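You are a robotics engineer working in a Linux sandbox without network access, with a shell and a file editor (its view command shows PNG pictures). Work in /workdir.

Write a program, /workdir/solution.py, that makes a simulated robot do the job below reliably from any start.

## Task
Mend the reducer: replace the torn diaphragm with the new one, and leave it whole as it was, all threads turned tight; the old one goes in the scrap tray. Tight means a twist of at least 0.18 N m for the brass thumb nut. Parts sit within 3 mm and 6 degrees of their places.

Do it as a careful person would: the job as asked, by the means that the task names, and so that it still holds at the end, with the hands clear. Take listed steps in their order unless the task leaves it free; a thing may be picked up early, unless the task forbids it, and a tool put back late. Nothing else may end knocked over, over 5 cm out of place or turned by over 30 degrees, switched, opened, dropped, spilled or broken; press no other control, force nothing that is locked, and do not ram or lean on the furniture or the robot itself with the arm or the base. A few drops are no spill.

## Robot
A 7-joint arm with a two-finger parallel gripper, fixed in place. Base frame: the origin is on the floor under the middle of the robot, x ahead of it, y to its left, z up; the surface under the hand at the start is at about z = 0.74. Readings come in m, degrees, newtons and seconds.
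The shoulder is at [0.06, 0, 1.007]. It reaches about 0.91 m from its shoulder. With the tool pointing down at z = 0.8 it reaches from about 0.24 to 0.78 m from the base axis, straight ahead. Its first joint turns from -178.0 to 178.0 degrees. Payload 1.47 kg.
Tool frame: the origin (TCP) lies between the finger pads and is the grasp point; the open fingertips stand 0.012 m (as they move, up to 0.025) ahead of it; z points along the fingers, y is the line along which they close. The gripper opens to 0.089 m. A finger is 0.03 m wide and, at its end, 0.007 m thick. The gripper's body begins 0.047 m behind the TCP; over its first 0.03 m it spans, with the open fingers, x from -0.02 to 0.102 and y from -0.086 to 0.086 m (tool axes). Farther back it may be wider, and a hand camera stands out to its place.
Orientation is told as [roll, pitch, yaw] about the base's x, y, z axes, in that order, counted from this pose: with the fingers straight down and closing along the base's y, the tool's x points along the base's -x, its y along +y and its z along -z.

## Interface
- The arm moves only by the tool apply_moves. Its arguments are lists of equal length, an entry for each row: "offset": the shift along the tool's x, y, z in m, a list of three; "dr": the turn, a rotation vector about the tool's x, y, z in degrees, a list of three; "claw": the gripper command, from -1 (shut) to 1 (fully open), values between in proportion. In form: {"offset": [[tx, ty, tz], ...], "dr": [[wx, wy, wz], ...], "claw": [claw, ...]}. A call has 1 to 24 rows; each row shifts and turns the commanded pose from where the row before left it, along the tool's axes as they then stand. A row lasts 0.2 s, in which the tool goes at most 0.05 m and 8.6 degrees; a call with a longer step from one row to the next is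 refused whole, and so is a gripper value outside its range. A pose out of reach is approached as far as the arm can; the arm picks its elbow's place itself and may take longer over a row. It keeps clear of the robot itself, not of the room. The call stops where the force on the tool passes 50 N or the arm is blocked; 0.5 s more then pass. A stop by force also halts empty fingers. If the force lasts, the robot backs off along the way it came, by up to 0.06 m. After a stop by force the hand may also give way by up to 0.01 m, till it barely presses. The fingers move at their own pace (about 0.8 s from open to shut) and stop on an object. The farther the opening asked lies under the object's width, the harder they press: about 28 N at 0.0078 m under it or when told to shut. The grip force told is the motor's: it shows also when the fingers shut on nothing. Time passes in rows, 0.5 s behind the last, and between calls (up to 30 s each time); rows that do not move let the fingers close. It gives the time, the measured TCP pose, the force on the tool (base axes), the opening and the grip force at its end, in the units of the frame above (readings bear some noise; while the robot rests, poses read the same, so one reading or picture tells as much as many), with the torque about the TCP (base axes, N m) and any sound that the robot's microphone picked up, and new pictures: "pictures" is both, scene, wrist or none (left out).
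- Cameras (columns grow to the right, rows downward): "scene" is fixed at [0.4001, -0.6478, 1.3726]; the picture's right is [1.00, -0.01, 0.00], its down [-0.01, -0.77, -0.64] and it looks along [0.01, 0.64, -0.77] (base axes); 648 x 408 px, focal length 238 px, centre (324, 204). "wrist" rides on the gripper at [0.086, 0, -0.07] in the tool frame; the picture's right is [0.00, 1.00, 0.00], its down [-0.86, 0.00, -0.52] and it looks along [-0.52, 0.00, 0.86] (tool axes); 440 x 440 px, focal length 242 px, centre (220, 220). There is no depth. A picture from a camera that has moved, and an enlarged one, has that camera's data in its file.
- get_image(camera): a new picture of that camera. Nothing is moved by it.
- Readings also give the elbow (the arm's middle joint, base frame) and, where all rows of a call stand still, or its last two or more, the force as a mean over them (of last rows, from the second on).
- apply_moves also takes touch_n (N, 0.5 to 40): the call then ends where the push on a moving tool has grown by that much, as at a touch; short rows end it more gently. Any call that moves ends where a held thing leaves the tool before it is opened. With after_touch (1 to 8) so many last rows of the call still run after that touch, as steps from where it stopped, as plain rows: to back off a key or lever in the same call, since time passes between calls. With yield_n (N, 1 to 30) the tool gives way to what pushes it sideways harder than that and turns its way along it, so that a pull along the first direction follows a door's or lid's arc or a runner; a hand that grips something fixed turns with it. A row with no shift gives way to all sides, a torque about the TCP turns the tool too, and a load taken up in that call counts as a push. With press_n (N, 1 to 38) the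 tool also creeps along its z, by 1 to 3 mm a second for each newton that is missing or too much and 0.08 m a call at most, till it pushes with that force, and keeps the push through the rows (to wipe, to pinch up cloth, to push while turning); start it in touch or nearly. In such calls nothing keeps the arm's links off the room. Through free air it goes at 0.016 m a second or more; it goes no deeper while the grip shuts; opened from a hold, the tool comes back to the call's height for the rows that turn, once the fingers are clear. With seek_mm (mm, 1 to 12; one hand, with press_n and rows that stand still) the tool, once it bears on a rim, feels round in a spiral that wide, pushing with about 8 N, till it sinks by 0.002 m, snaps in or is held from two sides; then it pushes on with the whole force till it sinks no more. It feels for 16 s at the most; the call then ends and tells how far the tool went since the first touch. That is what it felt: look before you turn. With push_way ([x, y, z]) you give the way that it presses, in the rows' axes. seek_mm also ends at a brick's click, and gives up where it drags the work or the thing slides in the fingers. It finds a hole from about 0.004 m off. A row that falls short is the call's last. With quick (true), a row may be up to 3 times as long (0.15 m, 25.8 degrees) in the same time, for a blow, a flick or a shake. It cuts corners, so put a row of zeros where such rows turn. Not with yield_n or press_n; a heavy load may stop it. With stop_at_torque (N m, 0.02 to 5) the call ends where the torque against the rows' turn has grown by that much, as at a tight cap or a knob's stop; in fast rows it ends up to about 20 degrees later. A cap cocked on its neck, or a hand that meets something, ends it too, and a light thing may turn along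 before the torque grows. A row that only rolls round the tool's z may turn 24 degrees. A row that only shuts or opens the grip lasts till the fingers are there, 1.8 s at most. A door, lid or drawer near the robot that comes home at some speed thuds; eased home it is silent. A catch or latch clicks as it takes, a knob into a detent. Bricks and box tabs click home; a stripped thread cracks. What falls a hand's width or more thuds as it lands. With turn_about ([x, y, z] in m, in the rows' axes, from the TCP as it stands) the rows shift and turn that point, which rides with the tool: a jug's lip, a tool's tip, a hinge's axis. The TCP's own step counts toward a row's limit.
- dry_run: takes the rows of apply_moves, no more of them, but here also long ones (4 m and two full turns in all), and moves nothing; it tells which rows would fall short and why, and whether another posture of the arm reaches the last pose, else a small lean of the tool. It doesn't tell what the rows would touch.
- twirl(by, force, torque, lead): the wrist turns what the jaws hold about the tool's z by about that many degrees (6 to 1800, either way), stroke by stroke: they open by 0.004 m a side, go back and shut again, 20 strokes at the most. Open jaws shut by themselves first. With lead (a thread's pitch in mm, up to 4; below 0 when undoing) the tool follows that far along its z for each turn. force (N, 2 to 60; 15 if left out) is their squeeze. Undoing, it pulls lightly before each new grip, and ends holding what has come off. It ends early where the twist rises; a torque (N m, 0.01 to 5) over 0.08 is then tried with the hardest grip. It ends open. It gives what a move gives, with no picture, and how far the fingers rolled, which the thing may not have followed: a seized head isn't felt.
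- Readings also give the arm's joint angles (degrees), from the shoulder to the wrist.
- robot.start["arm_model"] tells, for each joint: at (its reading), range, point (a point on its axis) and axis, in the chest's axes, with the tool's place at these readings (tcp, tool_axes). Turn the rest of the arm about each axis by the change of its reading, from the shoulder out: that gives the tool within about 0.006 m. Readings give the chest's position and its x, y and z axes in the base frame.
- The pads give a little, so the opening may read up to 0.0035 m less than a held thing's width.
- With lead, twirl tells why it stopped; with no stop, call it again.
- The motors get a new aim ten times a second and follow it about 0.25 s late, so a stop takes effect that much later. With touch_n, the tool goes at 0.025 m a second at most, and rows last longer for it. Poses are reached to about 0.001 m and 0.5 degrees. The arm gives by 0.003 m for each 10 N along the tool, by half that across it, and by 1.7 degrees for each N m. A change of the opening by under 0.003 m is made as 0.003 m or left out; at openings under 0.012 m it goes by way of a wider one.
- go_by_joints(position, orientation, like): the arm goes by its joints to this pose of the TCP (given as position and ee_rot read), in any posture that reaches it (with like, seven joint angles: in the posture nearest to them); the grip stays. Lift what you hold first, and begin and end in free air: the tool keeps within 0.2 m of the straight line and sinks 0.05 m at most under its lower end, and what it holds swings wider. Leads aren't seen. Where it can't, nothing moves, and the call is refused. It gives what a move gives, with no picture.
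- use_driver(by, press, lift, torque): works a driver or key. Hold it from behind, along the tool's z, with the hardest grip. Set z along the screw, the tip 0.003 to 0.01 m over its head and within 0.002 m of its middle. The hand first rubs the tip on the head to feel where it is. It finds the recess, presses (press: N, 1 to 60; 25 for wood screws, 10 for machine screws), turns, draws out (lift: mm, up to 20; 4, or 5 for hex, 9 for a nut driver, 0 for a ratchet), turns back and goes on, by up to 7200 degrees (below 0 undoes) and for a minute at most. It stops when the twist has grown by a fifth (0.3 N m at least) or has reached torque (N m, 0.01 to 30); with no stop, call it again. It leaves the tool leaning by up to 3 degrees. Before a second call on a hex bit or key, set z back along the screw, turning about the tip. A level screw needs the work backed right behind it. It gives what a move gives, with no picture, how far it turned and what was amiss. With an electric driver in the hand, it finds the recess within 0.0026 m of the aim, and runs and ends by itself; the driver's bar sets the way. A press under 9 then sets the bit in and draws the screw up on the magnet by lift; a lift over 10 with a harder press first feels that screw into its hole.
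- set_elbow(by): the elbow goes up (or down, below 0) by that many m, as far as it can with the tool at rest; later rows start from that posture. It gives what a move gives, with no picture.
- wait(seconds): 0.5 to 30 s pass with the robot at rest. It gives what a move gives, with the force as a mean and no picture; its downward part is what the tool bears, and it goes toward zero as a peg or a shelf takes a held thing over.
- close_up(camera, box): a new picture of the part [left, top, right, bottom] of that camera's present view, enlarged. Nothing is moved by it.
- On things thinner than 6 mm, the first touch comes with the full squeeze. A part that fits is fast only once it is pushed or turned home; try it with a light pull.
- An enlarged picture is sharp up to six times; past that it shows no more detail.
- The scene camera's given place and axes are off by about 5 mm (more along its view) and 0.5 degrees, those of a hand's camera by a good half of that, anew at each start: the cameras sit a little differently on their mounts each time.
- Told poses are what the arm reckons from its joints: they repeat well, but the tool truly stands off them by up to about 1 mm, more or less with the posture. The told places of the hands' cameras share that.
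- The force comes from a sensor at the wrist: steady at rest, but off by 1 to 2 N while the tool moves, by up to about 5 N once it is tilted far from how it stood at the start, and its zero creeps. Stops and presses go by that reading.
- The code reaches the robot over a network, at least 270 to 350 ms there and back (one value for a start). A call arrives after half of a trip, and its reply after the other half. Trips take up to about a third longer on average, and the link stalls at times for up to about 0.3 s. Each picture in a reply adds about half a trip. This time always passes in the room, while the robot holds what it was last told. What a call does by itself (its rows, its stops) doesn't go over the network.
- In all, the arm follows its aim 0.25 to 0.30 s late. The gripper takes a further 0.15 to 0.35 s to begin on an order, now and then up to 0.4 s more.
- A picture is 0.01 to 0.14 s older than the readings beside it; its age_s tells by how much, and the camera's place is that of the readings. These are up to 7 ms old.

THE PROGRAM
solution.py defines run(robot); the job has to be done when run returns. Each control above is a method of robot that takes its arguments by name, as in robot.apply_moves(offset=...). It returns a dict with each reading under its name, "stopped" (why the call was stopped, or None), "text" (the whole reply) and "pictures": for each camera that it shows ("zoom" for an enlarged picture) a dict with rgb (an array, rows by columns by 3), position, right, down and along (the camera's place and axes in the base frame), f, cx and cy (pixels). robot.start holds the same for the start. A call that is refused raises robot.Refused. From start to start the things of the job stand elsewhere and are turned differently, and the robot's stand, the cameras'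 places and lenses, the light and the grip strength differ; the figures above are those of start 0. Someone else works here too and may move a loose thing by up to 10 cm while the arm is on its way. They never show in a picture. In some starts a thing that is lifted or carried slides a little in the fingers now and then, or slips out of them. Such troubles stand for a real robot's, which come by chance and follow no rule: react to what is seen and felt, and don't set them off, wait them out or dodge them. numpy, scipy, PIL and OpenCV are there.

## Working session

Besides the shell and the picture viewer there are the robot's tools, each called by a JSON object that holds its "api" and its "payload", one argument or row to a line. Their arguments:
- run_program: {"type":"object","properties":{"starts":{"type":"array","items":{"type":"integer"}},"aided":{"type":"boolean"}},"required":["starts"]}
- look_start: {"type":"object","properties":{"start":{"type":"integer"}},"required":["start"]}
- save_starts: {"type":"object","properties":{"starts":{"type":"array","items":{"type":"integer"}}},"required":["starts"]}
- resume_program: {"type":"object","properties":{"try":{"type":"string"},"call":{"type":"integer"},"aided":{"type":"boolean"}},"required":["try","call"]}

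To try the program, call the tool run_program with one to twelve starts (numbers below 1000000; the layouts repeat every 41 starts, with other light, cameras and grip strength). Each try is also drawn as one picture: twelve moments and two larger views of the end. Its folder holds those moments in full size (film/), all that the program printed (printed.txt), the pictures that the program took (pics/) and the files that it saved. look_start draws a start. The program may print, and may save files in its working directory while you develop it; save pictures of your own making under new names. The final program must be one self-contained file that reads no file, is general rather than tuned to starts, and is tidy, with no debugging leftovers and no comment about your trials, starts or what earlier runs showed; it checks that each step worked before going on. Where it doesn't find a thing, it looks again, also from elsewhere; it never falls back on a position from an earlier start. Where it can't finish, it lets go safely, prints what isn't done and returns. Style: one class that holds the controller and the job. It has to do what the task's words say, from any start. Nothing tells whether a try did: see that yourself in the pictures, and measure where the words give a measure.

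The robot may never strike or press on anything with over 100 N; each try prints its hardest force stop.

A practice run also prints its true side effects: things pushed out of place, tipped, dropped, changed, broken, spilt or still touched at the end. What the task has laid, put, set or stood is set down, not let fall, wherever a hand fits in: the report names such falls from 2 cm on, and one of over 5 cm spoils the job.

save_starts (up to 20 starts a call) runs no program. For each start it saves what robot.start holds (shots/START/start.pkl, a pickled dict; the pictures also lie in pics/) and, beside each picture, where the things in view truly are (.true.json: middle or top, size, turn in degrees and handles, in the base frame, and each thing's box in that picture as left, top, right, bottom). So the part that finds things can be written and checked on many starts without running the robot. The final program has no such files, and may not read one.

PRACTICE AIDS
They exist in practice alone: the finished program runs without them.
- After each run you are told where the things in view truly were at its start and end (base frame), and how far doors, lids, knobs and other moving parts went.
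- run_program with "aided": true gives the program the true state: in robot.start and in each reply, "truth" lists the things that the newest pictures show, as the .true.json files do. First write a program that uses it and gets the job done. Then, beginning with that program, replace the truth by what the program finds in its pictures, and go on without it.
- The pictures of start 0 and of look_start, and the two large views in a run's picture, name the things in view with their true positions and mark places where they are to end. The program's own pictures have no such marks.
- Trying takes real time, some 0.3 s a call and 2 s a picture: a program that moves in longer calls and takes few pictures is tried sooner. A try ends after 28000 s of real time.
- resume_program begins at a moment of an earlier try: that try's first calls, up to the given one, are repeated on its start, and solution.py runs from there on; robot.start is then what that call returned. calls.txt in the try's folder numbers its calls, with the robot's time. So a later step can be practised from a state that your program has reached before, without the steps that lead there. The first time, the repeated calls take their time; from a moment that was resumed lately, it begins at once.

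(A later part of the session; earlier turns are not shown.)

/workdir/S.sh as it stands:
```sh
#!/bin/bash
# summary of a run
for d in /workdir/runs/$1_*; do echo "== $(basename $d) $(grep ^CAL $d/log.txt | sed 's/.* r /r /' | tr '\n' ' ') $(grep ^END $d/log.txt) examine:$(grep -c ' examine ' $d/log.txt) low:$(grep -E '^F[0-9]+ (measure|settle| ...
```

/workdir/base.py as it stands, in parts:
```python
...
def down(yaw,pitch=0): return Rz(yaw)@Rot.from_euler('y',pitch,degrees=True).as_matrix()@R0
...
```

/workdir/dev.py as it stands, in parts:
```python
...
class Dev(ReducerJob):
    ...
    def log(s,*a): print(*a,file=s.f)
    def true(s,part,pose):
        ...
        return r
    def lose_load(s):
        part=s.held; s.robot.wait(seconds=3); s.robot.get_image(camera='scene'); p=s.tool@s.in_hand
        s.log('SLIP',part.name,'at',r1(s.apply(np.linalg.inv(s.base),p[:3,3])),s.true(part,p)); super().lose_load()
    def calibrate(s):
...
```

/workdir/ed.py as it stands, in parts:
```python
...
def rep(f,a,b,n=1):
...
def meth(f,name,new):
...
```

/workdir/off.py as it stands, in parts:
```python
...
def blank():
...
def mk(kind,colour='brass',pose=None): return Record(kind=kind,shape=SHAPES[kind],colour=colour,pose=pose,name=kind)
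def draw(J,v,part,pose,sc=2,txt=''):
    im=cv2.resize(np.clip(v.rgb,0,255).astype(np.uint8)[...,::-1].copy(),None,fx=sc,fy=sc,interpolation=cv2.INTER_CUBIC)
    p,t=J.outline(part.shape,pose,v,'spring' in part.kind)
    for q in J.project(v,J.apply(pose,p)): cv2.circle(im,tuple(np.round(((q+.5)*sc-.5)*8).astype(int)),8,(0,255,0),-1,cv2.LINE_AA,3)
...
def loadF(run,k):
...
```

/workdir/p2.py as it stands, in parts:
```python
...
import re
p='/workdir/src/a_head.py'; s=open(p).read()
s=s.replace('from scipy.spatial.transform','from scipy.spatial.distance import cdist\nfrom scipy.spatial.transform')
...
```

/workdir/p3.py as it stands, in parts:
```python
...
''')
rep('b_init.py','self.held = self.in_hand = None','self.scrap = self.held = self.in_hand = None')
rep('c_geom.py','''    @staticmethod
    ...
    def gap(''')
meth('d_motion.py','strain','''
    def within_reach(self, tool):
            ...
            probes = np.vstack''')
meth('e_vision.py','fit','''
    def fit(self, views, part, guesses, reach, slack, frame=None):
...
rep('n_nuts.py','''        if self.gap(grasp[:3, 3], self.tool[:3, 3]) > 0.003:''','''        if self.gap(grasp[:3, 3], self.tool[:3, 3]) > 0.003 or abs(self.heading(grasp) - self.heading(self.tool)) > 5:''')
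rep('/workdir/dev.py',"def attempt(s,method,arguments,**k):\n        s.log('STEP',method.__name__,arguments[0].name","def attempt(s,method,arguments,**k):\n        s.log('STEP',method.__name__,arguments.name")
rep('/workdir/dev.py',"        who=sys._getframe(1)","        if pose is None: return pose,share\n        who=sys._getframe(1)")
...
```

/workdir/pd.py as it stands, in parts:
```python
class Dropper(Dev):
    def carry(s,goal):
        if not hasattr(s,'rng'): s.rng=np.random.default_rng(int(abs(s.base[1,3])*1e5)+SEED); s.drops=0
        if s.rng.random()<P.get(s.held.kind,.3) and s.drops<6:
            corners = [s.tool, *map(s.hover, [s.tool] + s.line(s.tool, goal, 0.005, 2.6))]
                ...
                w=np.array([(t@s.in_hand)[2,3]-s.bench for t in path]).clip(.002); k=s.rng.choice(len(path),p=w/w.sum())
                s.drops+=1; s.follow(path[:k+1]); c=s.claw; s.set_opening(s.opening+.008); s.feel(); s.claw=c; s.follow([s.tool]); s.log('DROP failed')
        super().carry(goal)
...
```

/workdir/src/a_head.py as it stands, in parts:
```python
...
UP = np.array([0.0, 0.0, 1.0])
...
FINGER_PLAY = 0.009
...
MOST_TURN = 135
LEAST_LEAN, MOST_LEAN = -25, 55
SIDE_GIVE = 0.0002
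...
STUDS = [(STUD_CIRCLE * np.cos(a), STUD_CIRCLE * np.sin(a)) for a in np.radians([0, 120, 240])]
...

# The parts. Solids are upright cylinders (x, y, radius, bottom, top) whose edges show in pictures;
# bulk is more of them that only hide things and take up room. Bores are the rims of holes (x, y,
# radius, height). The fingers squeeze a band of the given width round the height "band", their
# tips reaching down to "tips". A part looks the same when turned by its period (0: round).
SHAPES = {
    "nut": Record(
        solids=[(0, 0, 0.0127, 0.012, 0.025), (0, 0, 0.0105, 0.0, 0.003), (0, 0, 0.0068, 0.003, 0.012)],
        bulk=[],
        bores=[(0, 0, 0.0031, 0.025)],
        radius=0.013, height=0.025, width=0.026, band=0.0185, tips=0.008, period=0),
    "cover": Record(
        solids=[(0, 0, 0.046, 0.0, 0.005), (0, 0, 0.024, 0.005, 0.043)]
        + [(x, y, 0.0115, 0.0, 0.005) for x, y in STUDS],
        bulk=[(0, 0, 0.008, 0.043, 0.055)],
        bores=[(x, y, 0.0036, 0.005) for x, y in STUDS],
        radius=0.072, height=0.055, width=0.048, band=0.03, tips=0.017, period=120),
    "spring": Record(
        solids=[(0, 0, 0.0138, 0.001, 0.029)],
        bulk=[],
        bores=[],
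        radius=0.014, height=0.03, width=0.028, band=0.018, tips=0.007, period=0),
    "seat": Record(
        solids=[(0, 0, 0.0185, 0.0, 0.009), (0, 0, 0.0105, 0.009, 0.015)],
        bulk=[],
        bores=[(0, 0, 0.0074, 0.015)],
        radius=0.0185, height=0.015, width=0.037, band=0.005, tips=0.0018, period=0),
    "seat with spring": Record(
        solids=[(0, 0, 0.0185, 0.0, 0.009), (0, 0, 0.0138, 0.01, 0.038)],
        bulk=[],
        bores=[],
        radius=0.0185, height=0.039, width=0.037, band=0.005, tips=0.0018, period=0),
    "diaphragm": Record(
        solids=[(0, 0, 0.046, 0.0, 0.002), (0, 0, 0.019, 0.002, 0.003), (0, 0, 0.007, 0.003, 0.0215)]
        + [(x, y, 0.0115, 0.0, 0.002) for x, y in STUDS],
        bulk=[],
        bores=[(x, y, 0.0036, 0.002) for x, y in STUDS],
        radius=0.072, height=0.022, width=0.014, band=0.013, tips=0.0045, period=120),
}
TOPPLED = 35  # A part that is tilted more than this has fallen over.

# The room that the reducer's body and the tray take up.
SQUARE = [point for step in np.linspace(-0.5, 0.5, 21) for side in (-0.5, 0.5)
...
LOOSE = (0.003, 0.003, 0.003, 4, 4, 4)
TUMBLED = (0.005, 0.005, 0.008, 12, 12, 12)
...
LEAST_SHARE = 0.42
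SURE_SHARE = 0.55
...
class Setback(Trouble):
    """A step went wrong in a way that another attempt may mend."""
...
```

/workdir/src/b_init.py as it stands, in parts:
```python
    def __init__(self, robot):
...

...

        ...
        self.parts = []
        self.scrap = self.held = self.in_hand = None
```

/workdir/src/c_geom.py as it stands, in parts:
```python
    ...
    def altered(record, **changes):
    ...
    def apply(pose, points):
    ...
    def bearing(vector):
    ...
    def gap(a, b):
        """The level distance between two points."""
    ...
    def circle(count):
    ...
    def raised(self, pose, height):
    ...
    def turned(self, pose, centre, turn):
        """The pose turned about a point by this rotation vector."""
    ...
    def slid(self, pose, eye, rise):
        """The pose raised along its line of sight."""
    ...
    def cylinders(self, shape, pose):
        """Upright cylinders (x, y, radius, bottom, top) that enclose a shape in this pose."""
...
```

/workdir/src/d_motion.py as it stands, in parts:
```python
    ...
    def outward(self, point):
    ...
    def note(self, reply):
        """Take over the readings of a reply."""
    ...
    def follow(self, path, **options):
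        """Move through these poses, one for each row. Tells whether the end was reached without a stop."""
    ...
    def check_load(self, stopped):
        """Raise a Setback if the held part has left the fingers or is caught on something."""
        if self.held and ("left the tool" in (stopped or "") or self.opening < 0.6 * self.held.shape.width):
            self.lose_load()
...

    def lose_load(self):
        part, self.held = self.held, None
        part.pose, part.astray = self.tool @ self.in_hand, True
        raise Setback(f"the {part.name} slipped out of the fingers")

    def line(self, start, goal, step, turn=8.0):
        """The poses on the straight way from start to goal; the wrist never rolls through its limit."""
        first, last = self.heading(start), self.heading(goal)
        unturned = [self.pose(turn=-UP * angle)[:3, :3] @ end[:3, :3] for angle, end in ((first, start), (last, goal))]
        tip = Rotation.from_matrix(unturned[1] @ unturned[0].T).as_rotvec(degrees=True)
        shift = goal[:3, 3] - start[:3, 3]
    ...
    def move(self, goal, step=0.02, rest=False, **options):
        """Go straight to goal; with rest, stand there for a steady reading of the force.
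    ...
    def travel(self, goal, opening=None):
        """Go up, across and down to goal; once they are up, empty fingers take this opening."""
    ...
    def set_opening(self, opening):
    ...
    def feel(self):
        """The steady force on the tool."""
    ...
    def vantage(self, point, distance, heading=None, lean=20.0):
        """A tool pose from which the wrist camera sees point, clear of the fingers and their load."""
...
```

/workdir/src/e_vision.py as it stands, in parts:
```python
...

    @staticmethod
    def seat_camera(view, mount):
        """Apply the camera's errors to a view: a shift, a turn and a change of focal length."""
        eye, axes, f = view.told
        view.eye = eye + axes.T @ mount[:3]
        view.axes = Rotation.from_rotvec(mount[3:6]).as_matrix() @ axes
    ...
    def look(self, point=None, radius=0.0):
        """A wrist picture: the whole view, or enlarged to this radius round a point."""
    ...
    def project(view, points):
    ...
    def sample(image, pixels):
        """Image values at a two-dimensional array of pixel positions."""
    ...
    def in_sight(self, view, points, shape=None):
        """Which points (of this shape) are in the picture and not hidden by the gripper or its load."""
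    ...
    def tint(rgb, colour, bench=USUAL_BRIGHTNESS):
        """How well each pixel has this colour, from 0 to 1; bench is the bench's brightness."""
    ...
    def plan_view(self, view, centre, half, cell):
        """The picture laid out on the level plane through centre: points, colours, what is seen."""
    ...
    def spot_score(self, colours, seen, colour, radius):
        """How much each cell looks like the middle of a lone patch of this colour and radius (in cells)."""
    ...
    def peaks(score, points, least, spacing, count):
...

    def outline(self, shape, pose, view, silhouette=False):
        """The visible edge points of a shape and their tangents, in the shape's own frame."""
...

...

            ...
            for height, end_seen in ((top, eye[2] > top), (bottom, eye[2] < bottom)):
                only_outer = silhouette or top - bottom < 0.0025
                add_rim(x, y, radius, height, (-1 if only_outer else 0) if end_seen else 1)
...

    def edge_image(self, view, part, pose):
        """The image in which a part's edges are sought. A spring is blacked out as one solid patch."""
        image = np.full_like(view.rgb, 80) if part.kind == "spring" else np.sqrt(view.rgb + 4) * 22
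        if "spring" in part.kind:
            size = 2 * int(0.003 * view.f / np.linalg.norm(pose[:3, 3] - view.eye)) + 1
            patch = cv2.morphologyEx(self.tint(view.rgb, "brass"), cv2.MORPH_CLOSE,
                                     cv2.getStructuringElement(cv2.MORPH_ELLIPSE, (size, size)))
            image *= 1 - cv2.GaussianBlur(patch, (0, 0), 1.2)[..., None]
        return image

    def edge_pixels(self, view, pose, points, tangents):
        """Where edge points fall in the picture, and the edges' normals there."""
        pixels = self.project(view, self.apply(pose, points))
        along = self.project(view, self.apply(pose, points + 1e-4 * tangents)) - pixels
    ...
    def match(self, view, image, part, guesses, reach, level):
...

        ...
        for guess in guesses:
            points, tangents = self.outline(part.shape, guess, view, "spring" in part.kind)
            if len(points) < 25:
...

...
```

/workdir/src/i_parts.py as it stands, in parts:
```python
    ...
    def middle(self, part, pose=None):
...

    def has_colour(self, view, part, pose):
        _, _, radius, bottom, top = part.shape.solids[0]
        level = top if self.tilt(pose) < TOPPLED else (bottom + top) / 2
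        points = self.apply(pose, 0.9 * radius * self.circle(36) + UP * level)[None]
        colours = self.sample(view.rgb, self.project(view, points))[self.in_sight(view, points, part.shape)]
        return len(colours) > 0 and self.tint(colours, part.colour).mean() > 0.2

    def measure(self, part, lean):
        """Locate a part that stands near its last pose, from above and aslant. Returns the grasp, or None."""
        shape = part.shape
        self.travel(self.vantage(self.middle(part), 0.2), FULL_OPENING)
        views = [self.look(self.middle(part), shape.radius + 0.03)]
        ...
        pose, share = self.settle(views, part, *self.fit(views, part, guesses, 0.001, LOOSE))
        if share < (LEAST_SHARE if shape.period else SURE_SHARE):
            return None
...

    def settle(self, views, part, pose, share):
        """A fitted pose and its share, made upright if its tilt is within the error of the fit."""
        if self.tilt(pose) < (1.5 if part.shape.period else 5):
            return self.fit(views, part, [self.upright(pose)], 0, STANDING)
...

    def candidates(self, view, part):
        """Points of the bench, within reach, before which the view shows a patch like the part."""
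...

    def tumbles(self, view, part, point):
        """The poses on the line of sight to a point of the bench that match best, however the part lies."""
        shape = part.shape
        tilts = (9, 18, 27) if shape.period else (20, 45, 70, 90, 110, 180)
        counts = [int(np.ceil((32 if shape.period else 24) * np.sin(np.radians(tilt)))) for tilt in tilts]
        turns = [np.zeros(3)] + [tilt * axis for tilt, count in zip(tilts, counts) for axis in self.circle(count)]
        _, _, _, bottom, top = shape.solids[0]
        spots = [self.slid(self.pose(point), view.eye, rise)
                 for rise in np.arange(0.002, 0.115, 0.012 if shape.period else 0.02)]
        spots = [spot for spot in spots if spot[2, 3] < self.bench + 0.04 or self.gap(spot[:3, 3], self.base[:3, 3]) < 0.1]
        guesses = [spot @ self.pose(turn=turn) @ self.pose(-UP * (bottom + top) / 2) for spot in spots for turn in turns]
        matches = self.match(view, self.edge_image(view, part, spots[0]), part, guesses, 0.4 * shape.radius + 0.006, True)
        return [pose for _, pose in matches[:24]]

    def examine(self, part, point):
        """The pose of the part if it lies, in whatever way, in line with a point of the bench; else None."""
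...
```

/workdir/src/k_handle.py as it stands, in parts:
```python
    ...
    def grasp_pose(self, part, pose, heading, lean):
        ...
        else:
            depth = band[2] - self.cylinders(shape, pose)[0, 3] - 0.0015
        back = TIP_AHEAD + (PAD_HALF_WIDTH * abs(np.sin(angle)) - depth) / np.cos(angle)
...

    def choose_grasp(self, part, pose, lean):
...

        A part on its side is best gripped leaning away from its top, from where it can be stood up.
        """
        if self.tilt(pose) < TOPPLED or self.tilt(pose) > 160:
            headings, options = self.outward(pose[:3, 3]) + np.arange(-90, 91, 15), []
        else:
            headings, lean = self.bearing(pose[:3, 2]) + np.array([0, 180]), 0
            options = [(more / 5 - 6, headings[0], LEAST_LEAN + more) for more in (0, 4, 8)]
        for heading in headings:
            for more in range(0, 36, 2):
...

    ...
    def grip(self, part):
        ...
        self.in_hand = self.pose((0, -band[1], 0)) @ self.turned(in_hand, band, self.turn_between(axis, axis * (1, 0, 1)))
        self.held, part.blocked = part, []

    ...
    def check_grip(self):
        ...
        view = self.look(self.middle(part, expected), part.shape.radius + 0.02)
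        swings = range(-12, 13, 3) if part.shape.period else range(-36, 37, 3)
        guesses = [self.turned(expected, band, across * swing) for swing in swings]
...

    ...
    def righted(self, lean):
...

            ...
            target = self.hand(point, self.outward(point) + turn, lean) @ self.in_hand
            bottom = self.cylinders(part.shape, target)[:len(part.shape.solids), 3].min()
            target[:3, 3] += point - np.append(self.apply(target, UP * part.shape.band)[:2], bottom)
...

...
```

View /workdir/pics/a.png

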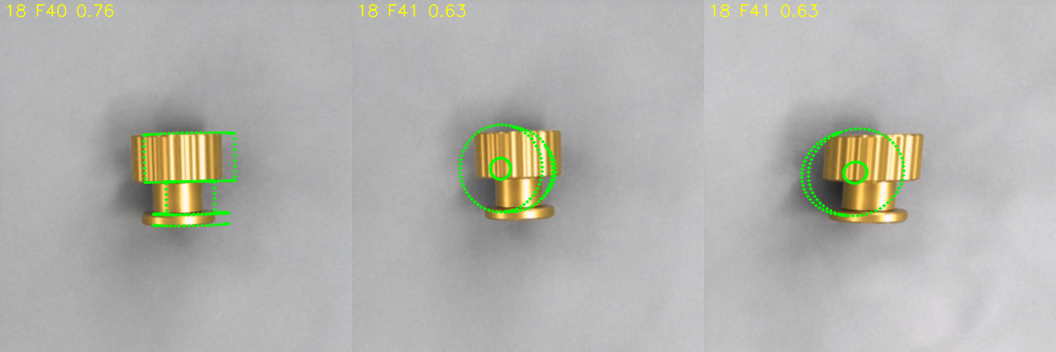

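```bash
cd /workdir && cat > e9.py <<'EOF'
from ed import *
import re
p='/workdir/src/a_head.py'; s=open(p).read()
a=s.index('# The parts.'); b=s.index('# The room that')
s=s[:a]+'''# The parts. Solids are upright cylinders (x, y, radius, bottom, top) whose edges show in pictures;
# bulk is more of them that only hide things and take up room. Bores are the rims of holes (x, y,
# radius, height). With blot, brass counts as one solid patch and only silhouettes are fitted. The
# fingers squeeze a band of the given width round the height "band", their tips reaching down to
# "tips". A part looks the same when turned by its period (0: round).
SHAPES = {
    "nut": Record(
        solids=[(0, 0, 0.0127, 0.012, 0.025), (0, 0, 0.0105, 0.0, 0.003), (0, 0, 0.0068, 0.003, 0.012)],
        bulk=[],
        bores=[(0, 0, 0.0031, 0.025)],
        radius=0.013, height=0.025, width=0.026, band=0.0185, tips=0.008, period=0, blot=False, topples=True),
    "cover": Record(
        solids=[(0, 0, 0.046, 0.0, 0.005), (0, 0, 0.024, 0.005, 0.043)]
        + [(x, y, 0.0115, 0.0, 0.005) for x, y in STUDS],
        bulk=[(0, 0, 0.008, 0.043, 0.055)],
        bores=[(x, y, 0.0036, 0.005) for x, y in STUDS],
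        radius=0.072, height=0.055, width=0.048, band=0.03, tips=0.017, period=120, blot=False, topples=False),
    "spring": Record(
        solids=[(0, 0, 0.0138, 0.001, 0.029)],
        bulk=[],
        bores=[],
        radius=0.014, height=0.03, width=0.028, band=0.018, tips=0.007, period=0, blot=True, topples=True),
    "seat": Record(
        solids=[(0, 0, 0.0185, 0.0, 0.009)],
        bulk=[(0, 0, 0.0105, 0.009, 0.015)],
        bores=[(0, 0, 0.0074, 0.015)],
        radius=0.0185, height=0.015, width=0.037, band=0.005, tips=0.0018, period=0, blot=False, topples=True),
    "seat with spring": Record(
        solids=[(0, 0, 0.0185, 0.0, 0.009), (0, 0, 0.0138, 0.01, 0.038)],
        bulk=[],
        bores=[],
        radius=0.0185, height=0.039, width=0.037, band=0.005, tips=0.0018, period=0, blot=True, topples=False),
    "diaphragm": Record(
        solids=[(0, 0, 0.046, 0.0, 0.002), (0, 0, 0.019, 0.002, 0.003), (0, 0, 0.007, 0.003, 0.0215)]
        + [(x, y, 0.0115, 0.0, 0.002) for x, y in STUDS],
        bulk=[],
        bores=[(x, y, 0.0036, 0.002) for x, y in STUDS],
        radius=0.072, height=0.022, width=0.014, band=0.013, tips=0.0045, period=120, blot=False, topples=False),
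}
TOPPLED = 45  # A part that is tilted more than this has fallen over.

'''+s[b:]
s=s.replace('LEAST_LEAN, MOST_LEAN = -25, 55','LEAST_LEAN, MOST_LEAN = -32, 57')
open(p,'w').write(s)
rep('e_vision.py',', view, "spring" in part.kind)',', view)',0)
rep('e_vision.py','def outline(self, shape, pose, view, silhouette=False):','def outline(self, shape, pose, view):')
rep('e_vision.py','only_outer = silhouette or','only_outer = shape.blot or')
meth('e_vision.py','edge_image','''
    def edge_image(self, view, part, pose):
        """The image in which a part's edges are sought."""
        image = np.sqrt(view.rgb + 4) * 22
        if not part.shape.blot:
            return image
        if part.colour == "brass":
            image[:] = 80
        size = 2 * int(0.003 * view.f / np.linalg.norm(pose[:3, 3] - view.eye)) + 1
        patch = cv2.morphologyEx(self.tint(view.rgb, "brass"), cv2.MORPH_CLOSE,
                                 cv2.getStructuringElement(cv2.MORPH_ELLIPSE, (size, size)))
        return image * (1 - cv2.GaussianBlur(patch, (0, 0), 1.2)[..., None])
''')
meth('i_parts.py','has_colour','''
    def has_colour(self, view, part, pose):
        colours = [part.colour] + ["brass"] * (part.kind == "seat with spring")
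        for (_, _, radius, bottom, top), colour in zip(part.shape.solids, colours):
            level = top if self.tilt(pose) < TOPPLED else (bottom + top) / 2
            points = self.apply(pose, 0.9 * radius * self.circle(36) + UP * level)[None]
            found = self.sample(view.rgb, self.project(view, points))[self.in_sight(view, points, part.shape)]
            if len(found) == 0 or self.tint(found, colour).mean() < 0.2:
                return False
        return True
''')
meth('i_parts.py','candidates','''
    def behind(self, view, point):
        """The point of the bench that a view shows behind this one."""
        return self.slid(self.pose(point), view.eye, self.bench - point[2])[:3, 3]

    def candidates(self, view, part):
        """Points of the bench, within reach, before which the view shows a patch like the part; likeliest first."""
        radius, cell = part.shape.solids[0][2], 0.002
        points, colours, seen = self.plan_view(view, self.base[:3, 3], 0.5, cell)
        score = self.spot_score(colours, seen, part.colour, 1.1 * radius / cell)
        score[np.linalg.norm(points[..., :2] - self.shoulder[:2], axis=-1) > 0.85] = 0
        for other in self.parts:
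            if other is not part and other.pose is not None and other.colour == part.colour:
                score[np.linalg.norm(points - self.behind(view, self.middle(other)), axis=-1) < 0.018] = 0
        found = self.peaks(score, points, 0.12, 1.5 * radius, 12)
        if part.pose is not None:
            found.sort(key=lambda entry: self.gap(entry[1], part.pose[:3, 3]) / 0.3 - entry[0])
        return [point for _, point in found]
''')
meth('i_parts.py','tumbles','''
    def tumbles(self, view, part, point):
        """The poses on the line of sight to a point of the bench that match best, however the part lies."""
        shape = part.shape
        turns = [np.zeros(3)]
        for tilt in np.arange(22.5, 160, 22.5) if shape.topples else range(9, TOPPLED, 9):
            turns += list(tilt * self.circle(int(np.ceil(28 * np.sin(np.radians(tilt))))))
        highest = 0.115 if self.gap(point, self.base[:3, 3]) < 0.16 else 0.04
        spots = [self.slid(self.pose(point), view.eye, rise)
                 for rise in np.arange(0.002, highest, 0.012 if shape.period else 0.02)]
        centred = self.pose(-UP * np.mean(shape.solids[0][3:]))
        guesses = [spot @ self.pose(turn=turn) @ centred for spot in spots for turn in turns]
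        image = self.edge_image(view, part, spots[0])
        return [pose for _, pose in self.match(view, image, part, guesses, 0.4 * shape.radius + 0.006, True)[:24]]
''')
meth('i_parts.py','examine','''
    def core(self, part):
        """The part without what is off its axis, and with its brass as a patch: it is found so in any pose."""
        shape = part.shape
        solids, bores = ([ring for ring in rings if ring[:2] == (0, 0)] for rings in (shape.solids, shape.bores))
        blot = shape.blot or part.colour == "brass"
        return self.altered(part, shape=self.altered(shape, solids=solids, bores=[] if blot else bores, blot=blot))

    def resolve(self, views, part, point):
        """The pose and share of a part that lies anyhow before a point of the bench, from two views."""
        shape, core = part.shape, self.core(part)
        guesses = [self.slid(pose, views[0].eye, rise)
                   for pose in self.tumbles(views[0], core, point) for rise in np.arange(-0.018, 0.019, 0.006)]
        pose, _ = self.fit(views, core, guesses, 0.002, TUMBLED)
        if pose is None:
            return None, 0.0
        yaw = self.bearing((self.base if part.pose is None else part.pose)[:3, 0]) - self.bearing(pose[:3, 0])
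        guesses = [pose @ self.pose(turn=UP * (yaw + turn)) for turn in (range(-60, 60, 2) if shape.period else [0])]
        if shape.topples:
            guesses.append(self.turned(pose, self.apply(pose, UP * np.mean(shape.solids[0][3:])), 180 * pose[:3, 0]))
        if part.kind == "spring":
            guesses = [min(guesses, key=self.tilt)]
        guesses = [guess for guess in guesses if self.cylinders(shape, guess)[:, 3].min() > self.bench - 0.005]
        return self.settle(views, part, *self.fit(views, part, guesses, 0.0005, LOOSE))

    def examine(self, part, point):
        """The pose of the part if it lies, in whatever way, in line with a point of the bench; else None."""
        shape, core = part.shape, self.core(part)
        view = self.look(point, 1.3 * shape.radius + 0.035)
        pose, share = self.fit([view], core, self.tumbles(view, core, point), 0.001, TUMBLED)
        if share < 0.8 * LEAST_SHARE or not self.has_colour(view, part, pose):
            return None
        centre = self.apply(pose, UP * np.mean(shape.solids[0][3:]))
        above = self.vantage(centre + UP * 0.02, 0.22)
        aside = above[:3, 1] * np.copysign(0.13, above[:3, 1] @ (centre - self.base[:3, 3]))
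        views = []
        for tool in (above, self.pose(aside) @ above):
            self.travel(tool)
            views.append(self.look(centre, shape.radius + 0.04))
        pose, share = self.resolve(views, part, self.behind(views[0], centre))
        return pose if self.is_sure(part, share) and self.has_colour(views[0], part, pose) else None
''')
rep('i_parts.py','''    def measure(''','''    @staticmethod
    def is_sure(part, share):
        return share > (LEAST_SHARE if part.shape.period else SURE_SHARE)

    def measure(''')
rep('i_parts.py','if share < (LEAST_SHARE if shape.period else SURE_SHARE):','if not self.is_sure(part, share):')
rep('i_parts.py','        if self.tilt(pose) < (1.5','        if share and self.tilt(pose) < (1.5')
rep('k_handle.py','''        A part on its side is best gripped leaning away from its top, from where it can be stood up.
        """
        if self.tilt(pose) < TOPPLED or self.tilt(pose) > 160:
            headings, options = self.outward(pose[:3, 3]) + np.arange(-90, 91, 15), []
        else:
            headings, lean = self.bearing(pose[:3, 2]) + np.array([0, 180]), 0
            options = [(more / 5 - 6, headings[0], LEAST_LEAN + more) for more in (0, 4, 8)]
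''','''        A part that has fallen over is best gripped leaning away from its top, so that it can be turned far.
        """
        headings, options = self.outward(pose[:3, 3]) + np.arange(-90, 91, 15), []
        if self.tilt(pose) > TOPPLED:
            lean, on_side = 0, self.tilt(pose) < 160
            if on_side:
                headings = self.bearing(pose[:3, 2]) + np.array([0, 180])
            options = [(more / 5 - 6, heading, LEAST_LEAN + more)
                       for heading in headings[:1 if on_side else None] for more in (0, 5, 10, 15)]
''')
rep('k_handle.py','self.cylinders(part.shape, target)[:len(part.shape.solids), 3].min()','self.cylinders(part.shape, target)[:, 3].min()')
rep('k_handle.py','depth = band[2] - self.cylinders(shape, pose)[0, 3] - 0.0015','depth = min(band[2] - self.cylinders(shape, pose)[:, 3].min() - 0.002, 0.015)')
rep('k_handle.py','swings = range(-12, 13, 3) if part.shape.period else range(-36, 37, 3)','swings = range(-36, 37, 3) if part.shape.topples else range(-15, 16, 3)')
rep('k_handle.py','self.held, part.blocked = part, []','self.held, self.held_width, part.blocked = part, self.opening, []')
rep('b_init.py','self.held = self.in_hand','self.held = self.held_width = self.in_hand')
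rep('d_motion.py','self.opening < 0.6 * self.held.shape.width','self.opening < self.held_width - 0.004')
meth('d_motion.py','lose_load','''
    def lose_load(self):
        """Give the held part up for lost. Whatever the fingers have shut on instead is set down."""
        part, self.held = self.held, None
        part.pose, part.astray = self.tool @ self.in_hand, True
        if self.opening > part.grip_opening + 0.003:
            self.move(self.raised(self.tool, self.bench - self.tool[2, 3]), 0.002, touch_n=3)
            self.set_opening(self.opening + FINGER_PLAY)
        raise Setback(f"the {part.name} slipped out of the fingers")
''')
rep('/workdir/dev.py',"part=s.held; s.robot.wait(seconds=3); s.robot.get_image(camera='scene'); p=s.tool@s.in_hand","part=s.held; s.robot.get_image(camera='scene'); p=s.tool@s.in_hand")
rep('/workdir/dev.py',"s.true(part,p)); super","s.true(part,p),'w',s.opening); super")
rep('/workdir/off.py',",'spring' in part.kind)",")")
EOF
python3 e9.py; grep -h -B3 "^SLIP" runs/01[67]_*/log.txt runs/020_*/log.txt | grep "the he" | sed 's/.*Mz/Mz/' | cut -c1-110; cat > t8.py <<'EOF'
from off import *
import re,sys,time
J=blank(); ims=[]
TN={'nut':'brass thumb nut','cover':'reducer cover','spring':'reducer spring','seat':'spring seat','diaphragm':'diaphragm'}
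for run in sys.argv[1:]:
    last=None
    for l in open(f'runs/{run}/log.txt'):
        m=re.match(r'F(\d+) examine',l)
        if not m: continue
        k=int(m.group(1)); d=loadF(run,k)
        if len(d.views)<2 or d.slack!=TUMBLED: continue
        kind=d.kind.split()[0]; p=mk(kind,d.colour,d.pose); J.base=d.base; J.bench=d.base[2,3]
        ts=[t for t in d.truth if t['name']==TN[kind]]
        t=min(ts,key=lambda t:J.gap(t['centre'],d.pose[:3,3])) if ts else None
        if t and J.gap(t['centre'],d.pose[:3,3])>.05 and k%4: continue
        t0=time.time(); pose,sh=J.resolve(d.views,p,J.behind(d.views[0],J.apply(d.pose,UP*np.mean(p.shape.solids[0][3:]))))
        if pose is None: print(run[4:],k,kind,'none'); continue
        print(run[4:],k,kind,'%.2f tilt %.0f true'%(sh,J.tilt(pose)),t and t['tilt'],t and np.round((J.middle(p,pose)-t['centre'])*1000,1),'%.0fs'%(time.time()-t0))
EOF
python3 t8.py 021_start18 021_start19 021_start20 021_start21
```

```text
Mz0.02 w0.0122 g0 j[-20, 14, 35] STOP stopped in row 4: the held thing left the tool; the commande 
Mz0.00 w0.0000 g20 j[1, 0, 0] STOP stopped in row 5: the held thing left the tool; the commande EXTRA {'heard'
Mz0.01 w0.0000 g22 j[28, -17, -125] STOP stopped in row 4: the held thing left the tool; the commande 
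Mz0.01 w0.0375 g0 j[18, -12, 6] STOP stopped in row 7: the held thing left the tool; the commande 
Mz0.00 w0.0000 g23 j[27, -8, -65] STOP stopped in row 8: the held thing left the tool; the commande EXTRA {'he
Mz0.00 w0.0000 g20 j[19, -4, -6] STOP stopped in row 18: the held thing left the tool; the command EXTRA {'hea
Mz-0.01 w0.0218 g0 j[19, -14, 8] STOP stopped in row 8: the held thing left the tool; the commande 
Mz-0.01 w0.0211 g0 j[20, -10, 6] STOP stopped in row 5: the held thing left the tool; the commande 
Mz-0.01 w0.0303 g1 j[23, 0, 0] STOP stopped in row 5: the held thing left the tool; the commande 
Mz0.00 w0.0090 g0 j[15, -10, 6] STOP stopped in row 9: the held thing left the tool; the commande 
Mz0.01 w0.0122 g0 j[17, -11, 6] STOP stopped in row 12: the held thing left the tool; the command 
start18 23 diaphragm 0.69 tilt 0 true 0 [13.  -0.1 -0.3] 3s
start18 37 nut 0.48 tilt 169 true 180 [ 0.5  0.1 -0.5] 2s
start18 41 nut 0.89 tilt 91 true 90 [-0.2 -0.4  1. ] 2s
start19 23 diaphragm 0.71 tilt 0 true 0 [-11.2   2.9   0.3] 4s
start19 32 nut 0.90 tilt 179 true 180 [1.3 0.2 0.3] 2s
start19 36 nut 0.93 tilt 92 true 90 [ 0.5 -0.5  0.6] 2s
start19 40 nut 0.94 tilt 0 true 0 [ 1.1 -0.   0.5] 2s
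start19 47 nut 0.86 tilt 0 true 0 [ 1.1 -0.4  0.7] 4s
start19 116 seat none
start19 128 seat none
start19 157 seat 1.00 tilt 0 true 0 [1.4 0.2 0.6] 7s
start19 163 seat 1.00 tilt 0 true 0 [1.2 0.4 0.7] 7s
start19 166 seat 0.99 tilt 0 true 0 [0.8 0.1 0.7] 7s
start19 172 seat 0.99 tilt 0 true 0 [ 0.9 -0.1  1. ] 7s
start19 175 seat 0.97 tilt 0 true 0 [ 0.6 -0.3  0.6] 7s
start19 181 seat 0.98 tilt 0 true 0 [ 0.8 -0.3  1.2] 8s
start19 184 seat 0.94 tilt 0 true 0 [ 1.2 -0.4  0.9] 7s
start19 190 seat 0.99 tilt 0 true 0 [ 1.3 -0.5  1. ] 7s
start20 23 diaphragm 0.72 tilt 0 true 0 [ -8.  -10.8   0. ] 3s
start20 85 diaphragm 0.65 tilt 36 true 36 [-12.   -3.5   3.6] 7s
start20 89 diaphragm 0.72 tilt 7 true 7 [-9.6 -8.9  0.6] 6s
start20 106 seat 0.99 tilt 0 true 0 [ 0.8 -1.3  0.7] 6s
start20 112 seat 0.98 tilt 0 true 0 [ 0.8 -1.1  1. ] 6s
start20 115 seat 0.98 tilt 0 true 0 [ 0.3 -0.8  0.5] 2s
start20 121 seat 0.99 tilt 0 true 0 [ 0.7 -0.8  1.1] 2s
start20 124 seat 0.97 tilt 180 true None None 7s
start20 130 seat 0.96 tilt 180 true None None 6s
start20 134 seat 0.96 tilt 180 true 180 [-0.3 -1.3  1.2] 2s
start20 138 seat 0.95 tilt 180 true 180 [-0.5 -0.3  1.1] 2s
start20 142 seat 0.93 tilt 180 true 180 [-0.2 -0.7  0.6] 2s
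start20 145 seat 0.80 tilt 90 true 90 [-0.8 -0.2  0. ] 2s
start20 149 seat 0.79 tilt 90 true 90 [-0.7 -0.  -0.1] 2s
start20 153 seat 0.96 tilt 179 true 180 [ 1.  -0.7  0.5] 3s
start20 156 seat 0.98 tilt 0 true 0 [ 0.3 -0.2  1.1] 2s
start20 162 seat 0.99 tilt 0 true 0 [ 0.2 -0.3  0.7] 2s
start20 166 seat 0.98 tilt 0 true 0 [-0.4 -0.2  0.4] 2s
start20 170 seat 0.99 tilt 0 true 0 [-0.  -0.7  0.2] 2s
start20 174 seat 0.98 tilt 0 true 0 [-0.9 -1.   1. ] 2s
start20 178 seat 0.99 tilt 0 true 0 [-0.8 -0.3  0.8] 3s
start20 182 seat 0.99 tilt 0 true 0 [-0.8 -0.4  1.1] 2s
start21 23 diaphragm 0.65 tilt 0 true 0 [-3.2 13.3 -0.2] 3s
start21 30 nut 0.80 tilt 89 true 90 [ 0.1  0.2 -0.5] 3s
start21 34 nut 0.90 tilt 91 true 90 [0.6 0.7 0.3] 2s
start21 38 nut 0.87 tilt 0 true 0 [-0.3  0.   0.8] 2s
start21 45 nut 0.86 tilt 89 true 90 [0.4 0.1 0.1] 2s
start21 49 nut 0.82 tilt 92 true 90 [ 0.   0.1 -0.1] 2s
start21 53 nut 0.92 tilt 0 true 0 [0.4 0.7 0.3] 2s
start21 74 seat 0.91 tilt 0 true 0 [-0.2  0.5  0.5] 5s
start21 78 seat 0.85 tilt 0 true 0 [-0.4  0.5  0.6] 2s
start21 82 seat 0.89 tilt 0 true 0 [0.1 0.3 0.6] 2s
start21 85 seat 0.90 tilt 179 true None None 2s
start21 89 seat 0.91 tilt 180 true 180 [ 0.8 -0.2 -0.2] 3s
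start21 93 seat 0.88 tilt 180 true None None 3s
start21 96 seat 0.92 tilt 0 true 0 [-0.1 -0.1  0.2] 3s
start21 99 seat 0.93 tilt 0 true 0 [ 1.  -0.1  0.3] 2s
start21 103 seat 0.90 tilt 0 true 0 [-0.3  0.2  0.8] 3s
start21 107 seat 0.85 tilt 0 true 0 [-0.4  0.5  0.5] 3s
start21 111 seat 0.90 tilt 0 true 0 [-0.4  0.8  0.5] 3s
start21 115 seat 0.87 tilt 0 true 0 [ 0.5  0.7 -0.2] 3s
start21 119 seat 0.90 tilt 0 true 0 [-0.1  0.  -0.2] 2s
```

```bash
cd /workdir && cat > e9.py <<'EOF'
from ed import *
meth('i_parts.py','resolve','''
    def resolve(self, views, part, point):
        """The pose and share of a part that lies anyhow before a point of the bench, from two views."""
        shape, core = part.shape, self.core(part)
        guesses = [self.slid(pose, views[0].eye, rise)
                   for pose in self.tumbles(views[0], core, point) for rise in np.arange(-0.018, 0.019, 0.006)]
        pose, _ = self.fit(views, core, guesses, 0.002, TUMBLED)
        if pose is None:
            return None, 0.0
        yaw = self.bearing((self.base if part.pose is None else part.pose)[:3, 0]) - self.bearing(pose[:3, 0])
        guesses = [pose @ self.pose(turn=UP * (yaw + turn)) for turn in (range(-60, 60, 2) if shape.period else [0])]
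        if shape.topples:
            centre = UP * np.mean(shape.solids[0][3:])
            ends = [self.turned(self.pose(), centre, (flip, 0, 0)) for flip in (0, 180)]
            guesses = [pose @ end @ self.turned(self.pose(), centre, tip)
                       for end in ends for tip in [np.zeros(3), *15 * self.circle(6)]]
        guesses = [guess for guess in guesses if self.cylinders(shape, guess)[:, 3].min() > self.bench - 0.005
                   and (part.kind != "spring" or self.tilt(guess) <= 90)]
        return self.settle(views, part, *self.fit(views, part, guesses, 0.001, LOOSE))
''')
rep('d_motion.py','''        if self.opening > part.grip_opening + 0.003:''','''        self.note(self.robot.wait(seconds=2))
        if self.opening > part.grip_opening + 0.003:''')
rep('/workdir/dev.py',"part=s.held; s.robot.get_image(camera='scene'); p=s.tool@s.in_hand","part=s.held; s.note(s.robot.wait(seconds=2)); s.robot.get_image(camera='scene'); p=s.tool@s.in_hand")
rep('/workdir/pd.py',"s.feel(); s.claw=c; s.follow([s.tool]); s.log('DROP failed')","s.feel(); s.claw=c; s.follow([s.tool]); s.log('DROP held'); s.held.grip_opening and s.lose_load()")
rep('/workdir/pd.py',"s.drops<6:","s.drops<6 and getattr(s.held,'drops',0)<2:")
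rep('/workdir/pd.py',"s.drops+=1;","s.drops+=1; s.held.drops=getattr(s.held,'drops',0)+1;")
EOF
python3 e9.py; python3 t8.py 021_start18 021_start20 | awk '{printf "%s %s %s %s/%s | ", $2,$3,$4,$6,$8}'; ./mk.sh pd.py
```

```text
23 diaphragm 0.69 0/0 | 37 nut 0.88 179/180 | 41 nut 0.90 90/90 | 23 diaphragm 0.72 0/0 | 85 diaphragm 0.65 36/36 | 89 diaphragm 0.72 7/7 | 106 seat 0.99 0/0 | 112 seat 0.98 0/0 | 115 seat 0.98 0/0 | 121 seat 0.99 0/0 | 124 seat 0.97 180/None | 130 seat 0.95 180/None | 134 seat 0.96 180/180 | 138 seat 0.97 180/180 | 142 seat 0.93 180/180 | 145 seat 0.80 90/90 | 149 seat 0.79 90/90 | 153 seat 0.97 179/180 | 156 seat 0.98 0/0 | 162 seat 0.99 0/0 | 166 seat 0.98 0/0 | 170 seat 0.99 0/0 | 174 seat 0.99 0/0 | 178 seat 0.99 0/0 | 182 seat 0.98 0/0 | 1599 solution.py
```

{"api": "run_program", "payload": {
  "starts": [18,19,20,21],
  "aided": true
}}

```text
start 18: the program ran to its end; ended at 2352 s after 1059 calls; force stops 0; side effects: order leaflet was pushed out of place; order carton was pushed out of place; picture: runs/022_start18/film.png
truly, at the start (base frame, m): diaphragm middle [0.506, 0.409, 0.751], turned 93.0 degrees; reducer cover middle [0.673, 0.2, 0.827], turned -90.0 degrees; brass thumb nut middle [0.72, 0.2, 0.817], turned -90.0 degrees; brass thumb nut middle [0.63, 0.252, 0.817], turned -90.0 degrees; brass thumb nut middle [0.63, 0.148, 0.817], turned -90.0 degrees; torn diaphragm middle [0.673, 0.2, 0.809], turned -90.0 degrees; scrap top [0.712, 0.008, 0.744], turned -87.0 degrees; nozzle set box middle [0.415, -0.44, 0.757], turned 3.0 degrees; brown carton left top flap middle [0.625, -0.455, 0.748], turned to 0.0 degrees (shut 90.0, open 0.0); fuel switch box middle [0.415, -0.54, 0.755],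 turned -5.0 degrees; carton leaflet middle [0.795, -0.226, 0.873], turned 0.0 degrees
truly, at the end (base frame, m): diaphragm middle [0.653, 0.211, 0.809], turned 30.0 degrees; spring seat middle [0.517, 0.243, 0.747], turned -78.0 degrees; reducer spring middle [0.517, 0.243, 0.764], turned -78.0 degrees; reducer cover middle [0.478, 0.155, 0.767], turned -90.0 degrees; brass thumb nut middle [0.535, 0.049, 0.752], turned 120.0 degrees; brass thumb nut middle [0.475, 0.28, 0.752], turned -144.0 degrees; brass thumb nut middle [0.464, 0.03, 0.752], turned 122.0 degrees; torn diaphragm middle [0.721, -0.006, 0.755], turned -105.0 degrees; scrap top [0.712, 0.008, 0.744], turned -87.0 degrees; scrap tray middle [0.712, 0.008, 0.757], turned -87.0 degrees; reducer leaflet middle [0.974, 0.278, 0.873], turned -99.0 degrees
truly, parts that move: brown carton left top flap turns from 90 (shut) to 0 (open) degrees: 0 at the start, 0 to 0 on the way, 0 at the end; brown carton left wall turns from 90 (shut) to 0 (open) degrees: 2 at the start, 2 to 2 on the way, 2 at the end; brown carton back top flap turns from 90 (shut) to 0 (open) degrees: 0 at the start, 0 to 0 on the way, -0 at the end; brown carton front top flap turns from 90 (shut) to 0 (open) degrees: 0 at the start, 0 to 0 on the way, 0 at the end; brown carton back wall turns from 90 (shut) to 0 (open) degrees: 178 at the start, 178 to 178 on the way, 178 at the end; brown carton left bottom flap turns from 90 (shut) to 0 (open) degrees: 0 at the start, 0 to 0 on the way, 0 at the end; brown carton back bottom flap turns from 90 (shut) to 0 (open) degrees: 0 at the start, 0 to 0 on the way, 0 at the end
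Trying again: the left thumb nut slipped out of the fingers.
Trying again: the arm was stopped on its way.
Trying again: the spring seat slipped out of the fingers.
Trying again: the spring seat slipped out of the fingers.
Trying again: something is in the way of the spring seat.
Trying again: something is in the way of the spring seat.
Trying again: the spring seat was not found.
Stopped: something is in the way of the spring seat. Not done: fit the spring seat, fit the spring, fit the cover, screw on the far thumb nut, screw on the left thumb nut, screw on the right thumb nut, tighten the far thumb nut, tighten the left thumb nut, tighten the right thumb nut.

start 19: the program ran to its end; ended at 1506 s after 689 calls; force stops 0; side effects: none; picture: runs/022_start19/film.png
truly, at the start (base frame, m): diaphragm middle [0.606, 0.417, 0.751], turned -102.0 degrees; reducer cover middle [0.673, 0.2, 0.827], turned -90.0 degrees; brass thumb nut middle [0.72, 0.2, 0.817], turned -90.0 degrees; brass thumb nut middle [0.63, 0.252, 0.817], turned -90.0 degrees; brass thumb nut middle [0.63, 0.148, 0.817], turned -90.0 degrees; torn diaphragm middle [0.673, 0.2, 0.809], turned -90.0 degrees; scrap top [0.704, 0.01, 0.744], turned -80.0 degrees
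truly, at the end (base frame, m): diaphragm middle [0.672, 0.2, 0.809], turned -90.0 degrees; reducer cover middle [0.673, 0.2, 0.827], turned -90.0 degrees; brass thumb nut middle [0.72, 0.2, 0.817], turned 98.0 degrees; brass thumb nut middle [0.63, 0.252, 0.817], turned 106.0 degrees; brass thumb nut middle [0.63, 0.148, 0.817], turned 97.0 degrees; torn diaphragm middle [0.713, 0.023, 0.755], turned -149.0 degrees; scrap top [0.704, 0.01, 0.744], turned -80.0 degrees; scrap tray middle [0.704, 0.01, 0.757], turned -80.0 degrees; reducer leaflet middle [1.024, 0.115, 0.873], turned -80.0 degrees
truly, parts that move: brown carton left top flap turns from 90 (shut) to 0 (open) degrees: 0 at the start, 0 to 0 on the way, 0 at the end
Trying again: the spring seat slipped out of the fingers.
Trying again: the torn diaphragm slipped out of the fingers.
Trying again: the torn diaphragm slipped out of the fingers.
The far thumb nut is tightened to 0.38 N m.
The left thumb nut is tightened to 0.33 N m.
The right thumb nut is tightened to 0.40 N m.
The diaphragm is replaced and the reducer is whole and tight.

start 20: the program ran to its end; ended at 693 s after 308 calls; force stops 0; side effects: none; picture: runs/022_start20/film.png
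truly, at the start (base frame, m): diaphragm middle [0.79, 0.251, 0.751], turned -42.0 degrees; reducer cover middle [0.723, 0.0, 0.827], turned -90.0 degrees; brass thumb nut middle [0.77, 0.0, 0.817], turned -90.0 degrees; brass thumb nut middle [0.68, 0.052, 0.817], turned -90.0 degrees; brass thumb nut middle [0.68, -0.052, 0.817], turned -90.0 degrees; scrap top [0.704, -0.192, 0.744], turned -84.0 degrees
truly, at the end (base frame, m): diaphragm middle [0.79, 0.251, 0.751], turned -42.0 degrees; reducer cover middle [0.723, 0.0, 0.827], turned -90.0 degrees; brass thumb nut middle [0.546, 0.12, 0.752], turned 107.0 degrees; brass thumb nut middle [0.654, 0.059, 0.766], turned 78.0 degrees; brass thumb nut middle [0.68, -0.052, 0.817], turned -90.0 degrees; torn diaphragm middle [0.723, 0.0, 0.809], turned -90.0 degrees; scrap top [0.704, -0.192, 0.744], turned -84.0 degrees; scrap tray middle [0.704, -0.192, 0.757], turned -84.0 degrees; reducer leaflet middle [1.036, -0.018, 0.873], turned -92.0 degrees
Trying again: the left thumb nut slipped out of the fingers.
Trying again: something is in the way of the left thumb nut.
Trying again: something is in the way of the left thumb nut.
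Trying again: something is in the way of the left thumb nut.
Trying again: something is in the way of the left thumb nut.
Stopped: something is in the way of the left thumb nut. Not done: take off the left thumb nut, take off the right thumb nut, take off the cover, take off the spring seat, take off the spring, scrap the torn diaphragm, fit the new diaphragm, fit the spring seat, fit the spring, fit the cover, screw on the far thumb nut, screw on the left thumb nut, screw on the right thumb nut, tighten the far thumb nut, tighten the left thumb nut, tighten the right thumb nut.

start 21: the program ran to its end; ended at 4192 s after 1854 calls; force stops 0; side effects: none; picture: runs/022_start21/film.png
truly, at the start (base frame, m): diaphragm middle [0.707, 0.235, 0.751], turned -169.0 degrees; reducer cover middle [0.673, 0.0, 0.827], turned -90.0 degrees; brass thumb nut middle [0.72, 0.0, 0.817], turned -90.0 degrees; brass thumb nut middle [0.63, 0.052, 0.817], turned -90.0 degrees; brass thumb nut middle [0.63, -0.052, 0.817], turned -90.0 degrees; torn diaphragm middle [0.673, 0.0, 0.809], turned -90.0 degrees; scrap top [0.745, -0.202, 0.744], turned -95.0 degrees
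truly, at the end (base frame, m): diaphragm middle [0.654, -0.012, 0.809], turned 150.0 degrees; spring seat middle [0.66, -0.001, 0.809], turned -147.0 degrees; reducer spring middle [0.495, -0.076, 0.754], turned -157.0 degrees; reducer cover middle [0.472, -0.004, 0.767], turned -90.0 degrees; brass thumb nut middle [0.489, 0.113, 0.752], turned 151.0 degrees; brass thumb nut middle [0.499, -0.126, 0.752], turned 118.0 degrees; brass thumb nut middle [0.545, 0.165, 0.752], turned 157.0 degrees; torn diaphragm middle [0.746, -0.202, 0.755], turned -96.0 degrees; scrap top [0.745, -0.201, 0.744], turned -95.0 degrees; scrap tray middle [0.745, -0.201, 0.757], turned -95.0 degrees; reducer leaflet middle [0.985, -0.023, 0.873], turned -93.0 degrees; temperature sensor middle [0.64, 0.384, 0.765], turned -90.0 degrees
truly, parts that move: brown carton front top flap turns from 90 (shut) to 0 (open) degrees: 0 at the start, 0 to 0 on the way, 0 at the end; brown carton left top flap turns from 90 (shut) to 0 (open) degrees: 0 at the start, 0 to 0 on the way, 0 at the end; brown carton left wall turns from 90 (shut) to 0 (open) degrees: 2 at the start, 2 to 2 on the way, 2 at the end
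Trying again: the torn diaphragm slipped out of the fingers.
Trying again: the spring seat slipped out of the fingers.
Trying again: the spring was not found.
Trying again: the spring was not found.
Trying again: the spring was not found.
Trying again: the spring was not found.
Trying again: the spring was not found.
Stopped: the spring was not found. Not done: fit the spring, fit the cover, screw on the far thumb nut, screw on the left thumb nut, screw on the right thumb nut, tighten the far thumb nut, tighten the left thumb nut, tighten the right thumb nut.
```

```bash
cd /workdir; ./S.sh 022
```

```text
== 022_start18 r 0.632  END t 2351.5 examine:146 low:F247 F248 F250 F251 F301 F303 F304 F374 F417 F418 
SLIP left thumb nut at [-102.3, 66.1, 24.4] ERR [-2.1, -11.4, 24.9] ttilt 0 z[0.74, 0.765] w 0.0
SETBACK the left thumb nut slipped out of the fingers call 161
SETBACK the arm was stopped on its way call 162
SLIP spring seat at [-143.7, 41.7, 17.6] ERR [-0.4, -1.3, 18.2] ttilt 0 z[0.74, 0.755] w 0.0268
SETBACK the spring seat slipped out of the fingers call 384
NOCOLOUR spring seat
NOCOLOUR spring seat
NOCOLOUR spring seat
NOCOLOUR spring seat
NOCOLOUR spring seat
NOCOLOUR spring seat
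NOCOLOUR spring seat
NOCOLOUR spring seat
SLIP spring seat at [-143.1, 43.2, 29.4] ERR [-0.5, -0.6, 30.0] ttilt 0 z[0.74, 0.755] w 0.0272
SETBACK the spring seat slipped out of the fingers call 516
NOCOLOUR spring seat
NOCOLOUR spring seat
NOCOLOUR spring seat
NOCOLOUR spring seat
NOCOLOUR spring seat
NOCOLOUR spring seat
NOCOLOUR spring seat
NOCOLOUR spring seat
NOCOLOUR spring seat
NOCOLOUR spring seat
NOCOLOUR spring seat
SETBACK something is in the way of the spring seat call 693
NOCOLOUR spring seat
NOCOLOUR spring seat
SETBACK something is in the way of the spring seat call 803
NOCOLOUR spring seat
NOCOLOUR spring seat
NOCOLOUR spring seat
NOCOLOUR spring seat
SETBACK the spring seat was not found call 1047
SETBACK something is in the way of the spring seat call 1054
== 022_start19 r 0.633  END t 1506.2 examine:4 low:
SLIP spring seat at [-169.2, -144.1, 34.3] ERR [1.2, -0.2, 35.3] ttilt 0 z[0.74, 0.755] w 0.0273
SETBACK the spring seat slipped out of the fingers call 285
SLIP torn diaphragm at [-0.3, -0.3, 74.1] ERR [0.0, -0.9, 0.5] yaw -1.1 ttilt 0 z[0.814, 0.837] w 0.0095
SETBACK the torn diaphragm slipped out of the fingers call 333
SLIP torn diaphragm at [47.9, -158.5, 45.0] ERR [2.3, 6.8, 41.5] yaw 0.0 ttilt 0 z[0.744, 0.766] w 0.0
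SETBACK the torn diaphragm slipped out of the fingers call 360
== 022_start20 r 0.650  END t 692.6 examine:7 low:F43 F44 F49 F50 F55 F56 F61 F62 
SLIP left thumb nut at [-57.5, 16.5, 101.8] ERR [72.4, 5.1, 37.7] ttilt 0 z[0.805, 0.83] w 0.0
SETBACK the left thumb nut slipped out of the fingers call 206
SETBACK something is in the way of the left thumb nut call 226
SETBACK something is in the way of the left thumb nut call 246
SETBACK something is in the way of the left thumb nut call 266
SETBACK something is in the way of the left thumb nut call 286
SETBACK something is in the way of the left thumb nut call 306
== 022_start21 r 0.600  END t 4192.2 examine:257 low:F95 F96 F97 F117 F154 F229 F336 F445 F550 F655 
SLIP torn diaphragm at [54.2, -149.8, 52.3] ERR [-7.0, 13.0, 35.4] yaw -3.7 ttilt 19 z[0.73, 0.805] w 0.0
SETBACK the torn diaphragm slipped out of the fingers call 322
SLIP spring seat at [-8.1, -15.7, 92.2] ERR [5.9, 3.0, 20.7] ttilt 57 z[0.793, 0.845] w 0.0
SETBACK the spring seat slipped out of the fingers call 389
NOCOLOUR spring seat
NOCOLOUR spring
NOCOLOUR spring
NOCOLOUR spring
NOCOLOUR spring
NOCOLOUR spring
SETBACK the spring was not found call 741
NOCOLOUR spring
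NOCOLOUR spring
NOCOLOUR spring
NOCOLOUR spring
NOCOLOUR spring
NOCOLOUR spring
SETBACK the spring was not found call 965
NOCOLOUR spring
NOCOLOUR spring
NOCOLOUR spring
NOCOLOUR spring
NOCOLOUR spring
SETBACK the spring was not found call 1198
NOCOLOUR spring
NOCOLOUR spring
NOCOLOUR spring
NOCOLOUR spring
NOCOLOUR spring
NOCOLOUR spring
SETBACK the spring was not found call 1410
NOCOLOUR spring
NOCOLOUR spring
NOCOLOUR spring
NOCOLOUR spring
NOCOLOUR spring
NOCOLOUR spring
SETBACK the spring was not found call 1623
NOCOLOUR spring
NOCOLOUR spring
NOCOLOUR spring
SETBACK the spring was not found call 1852
```

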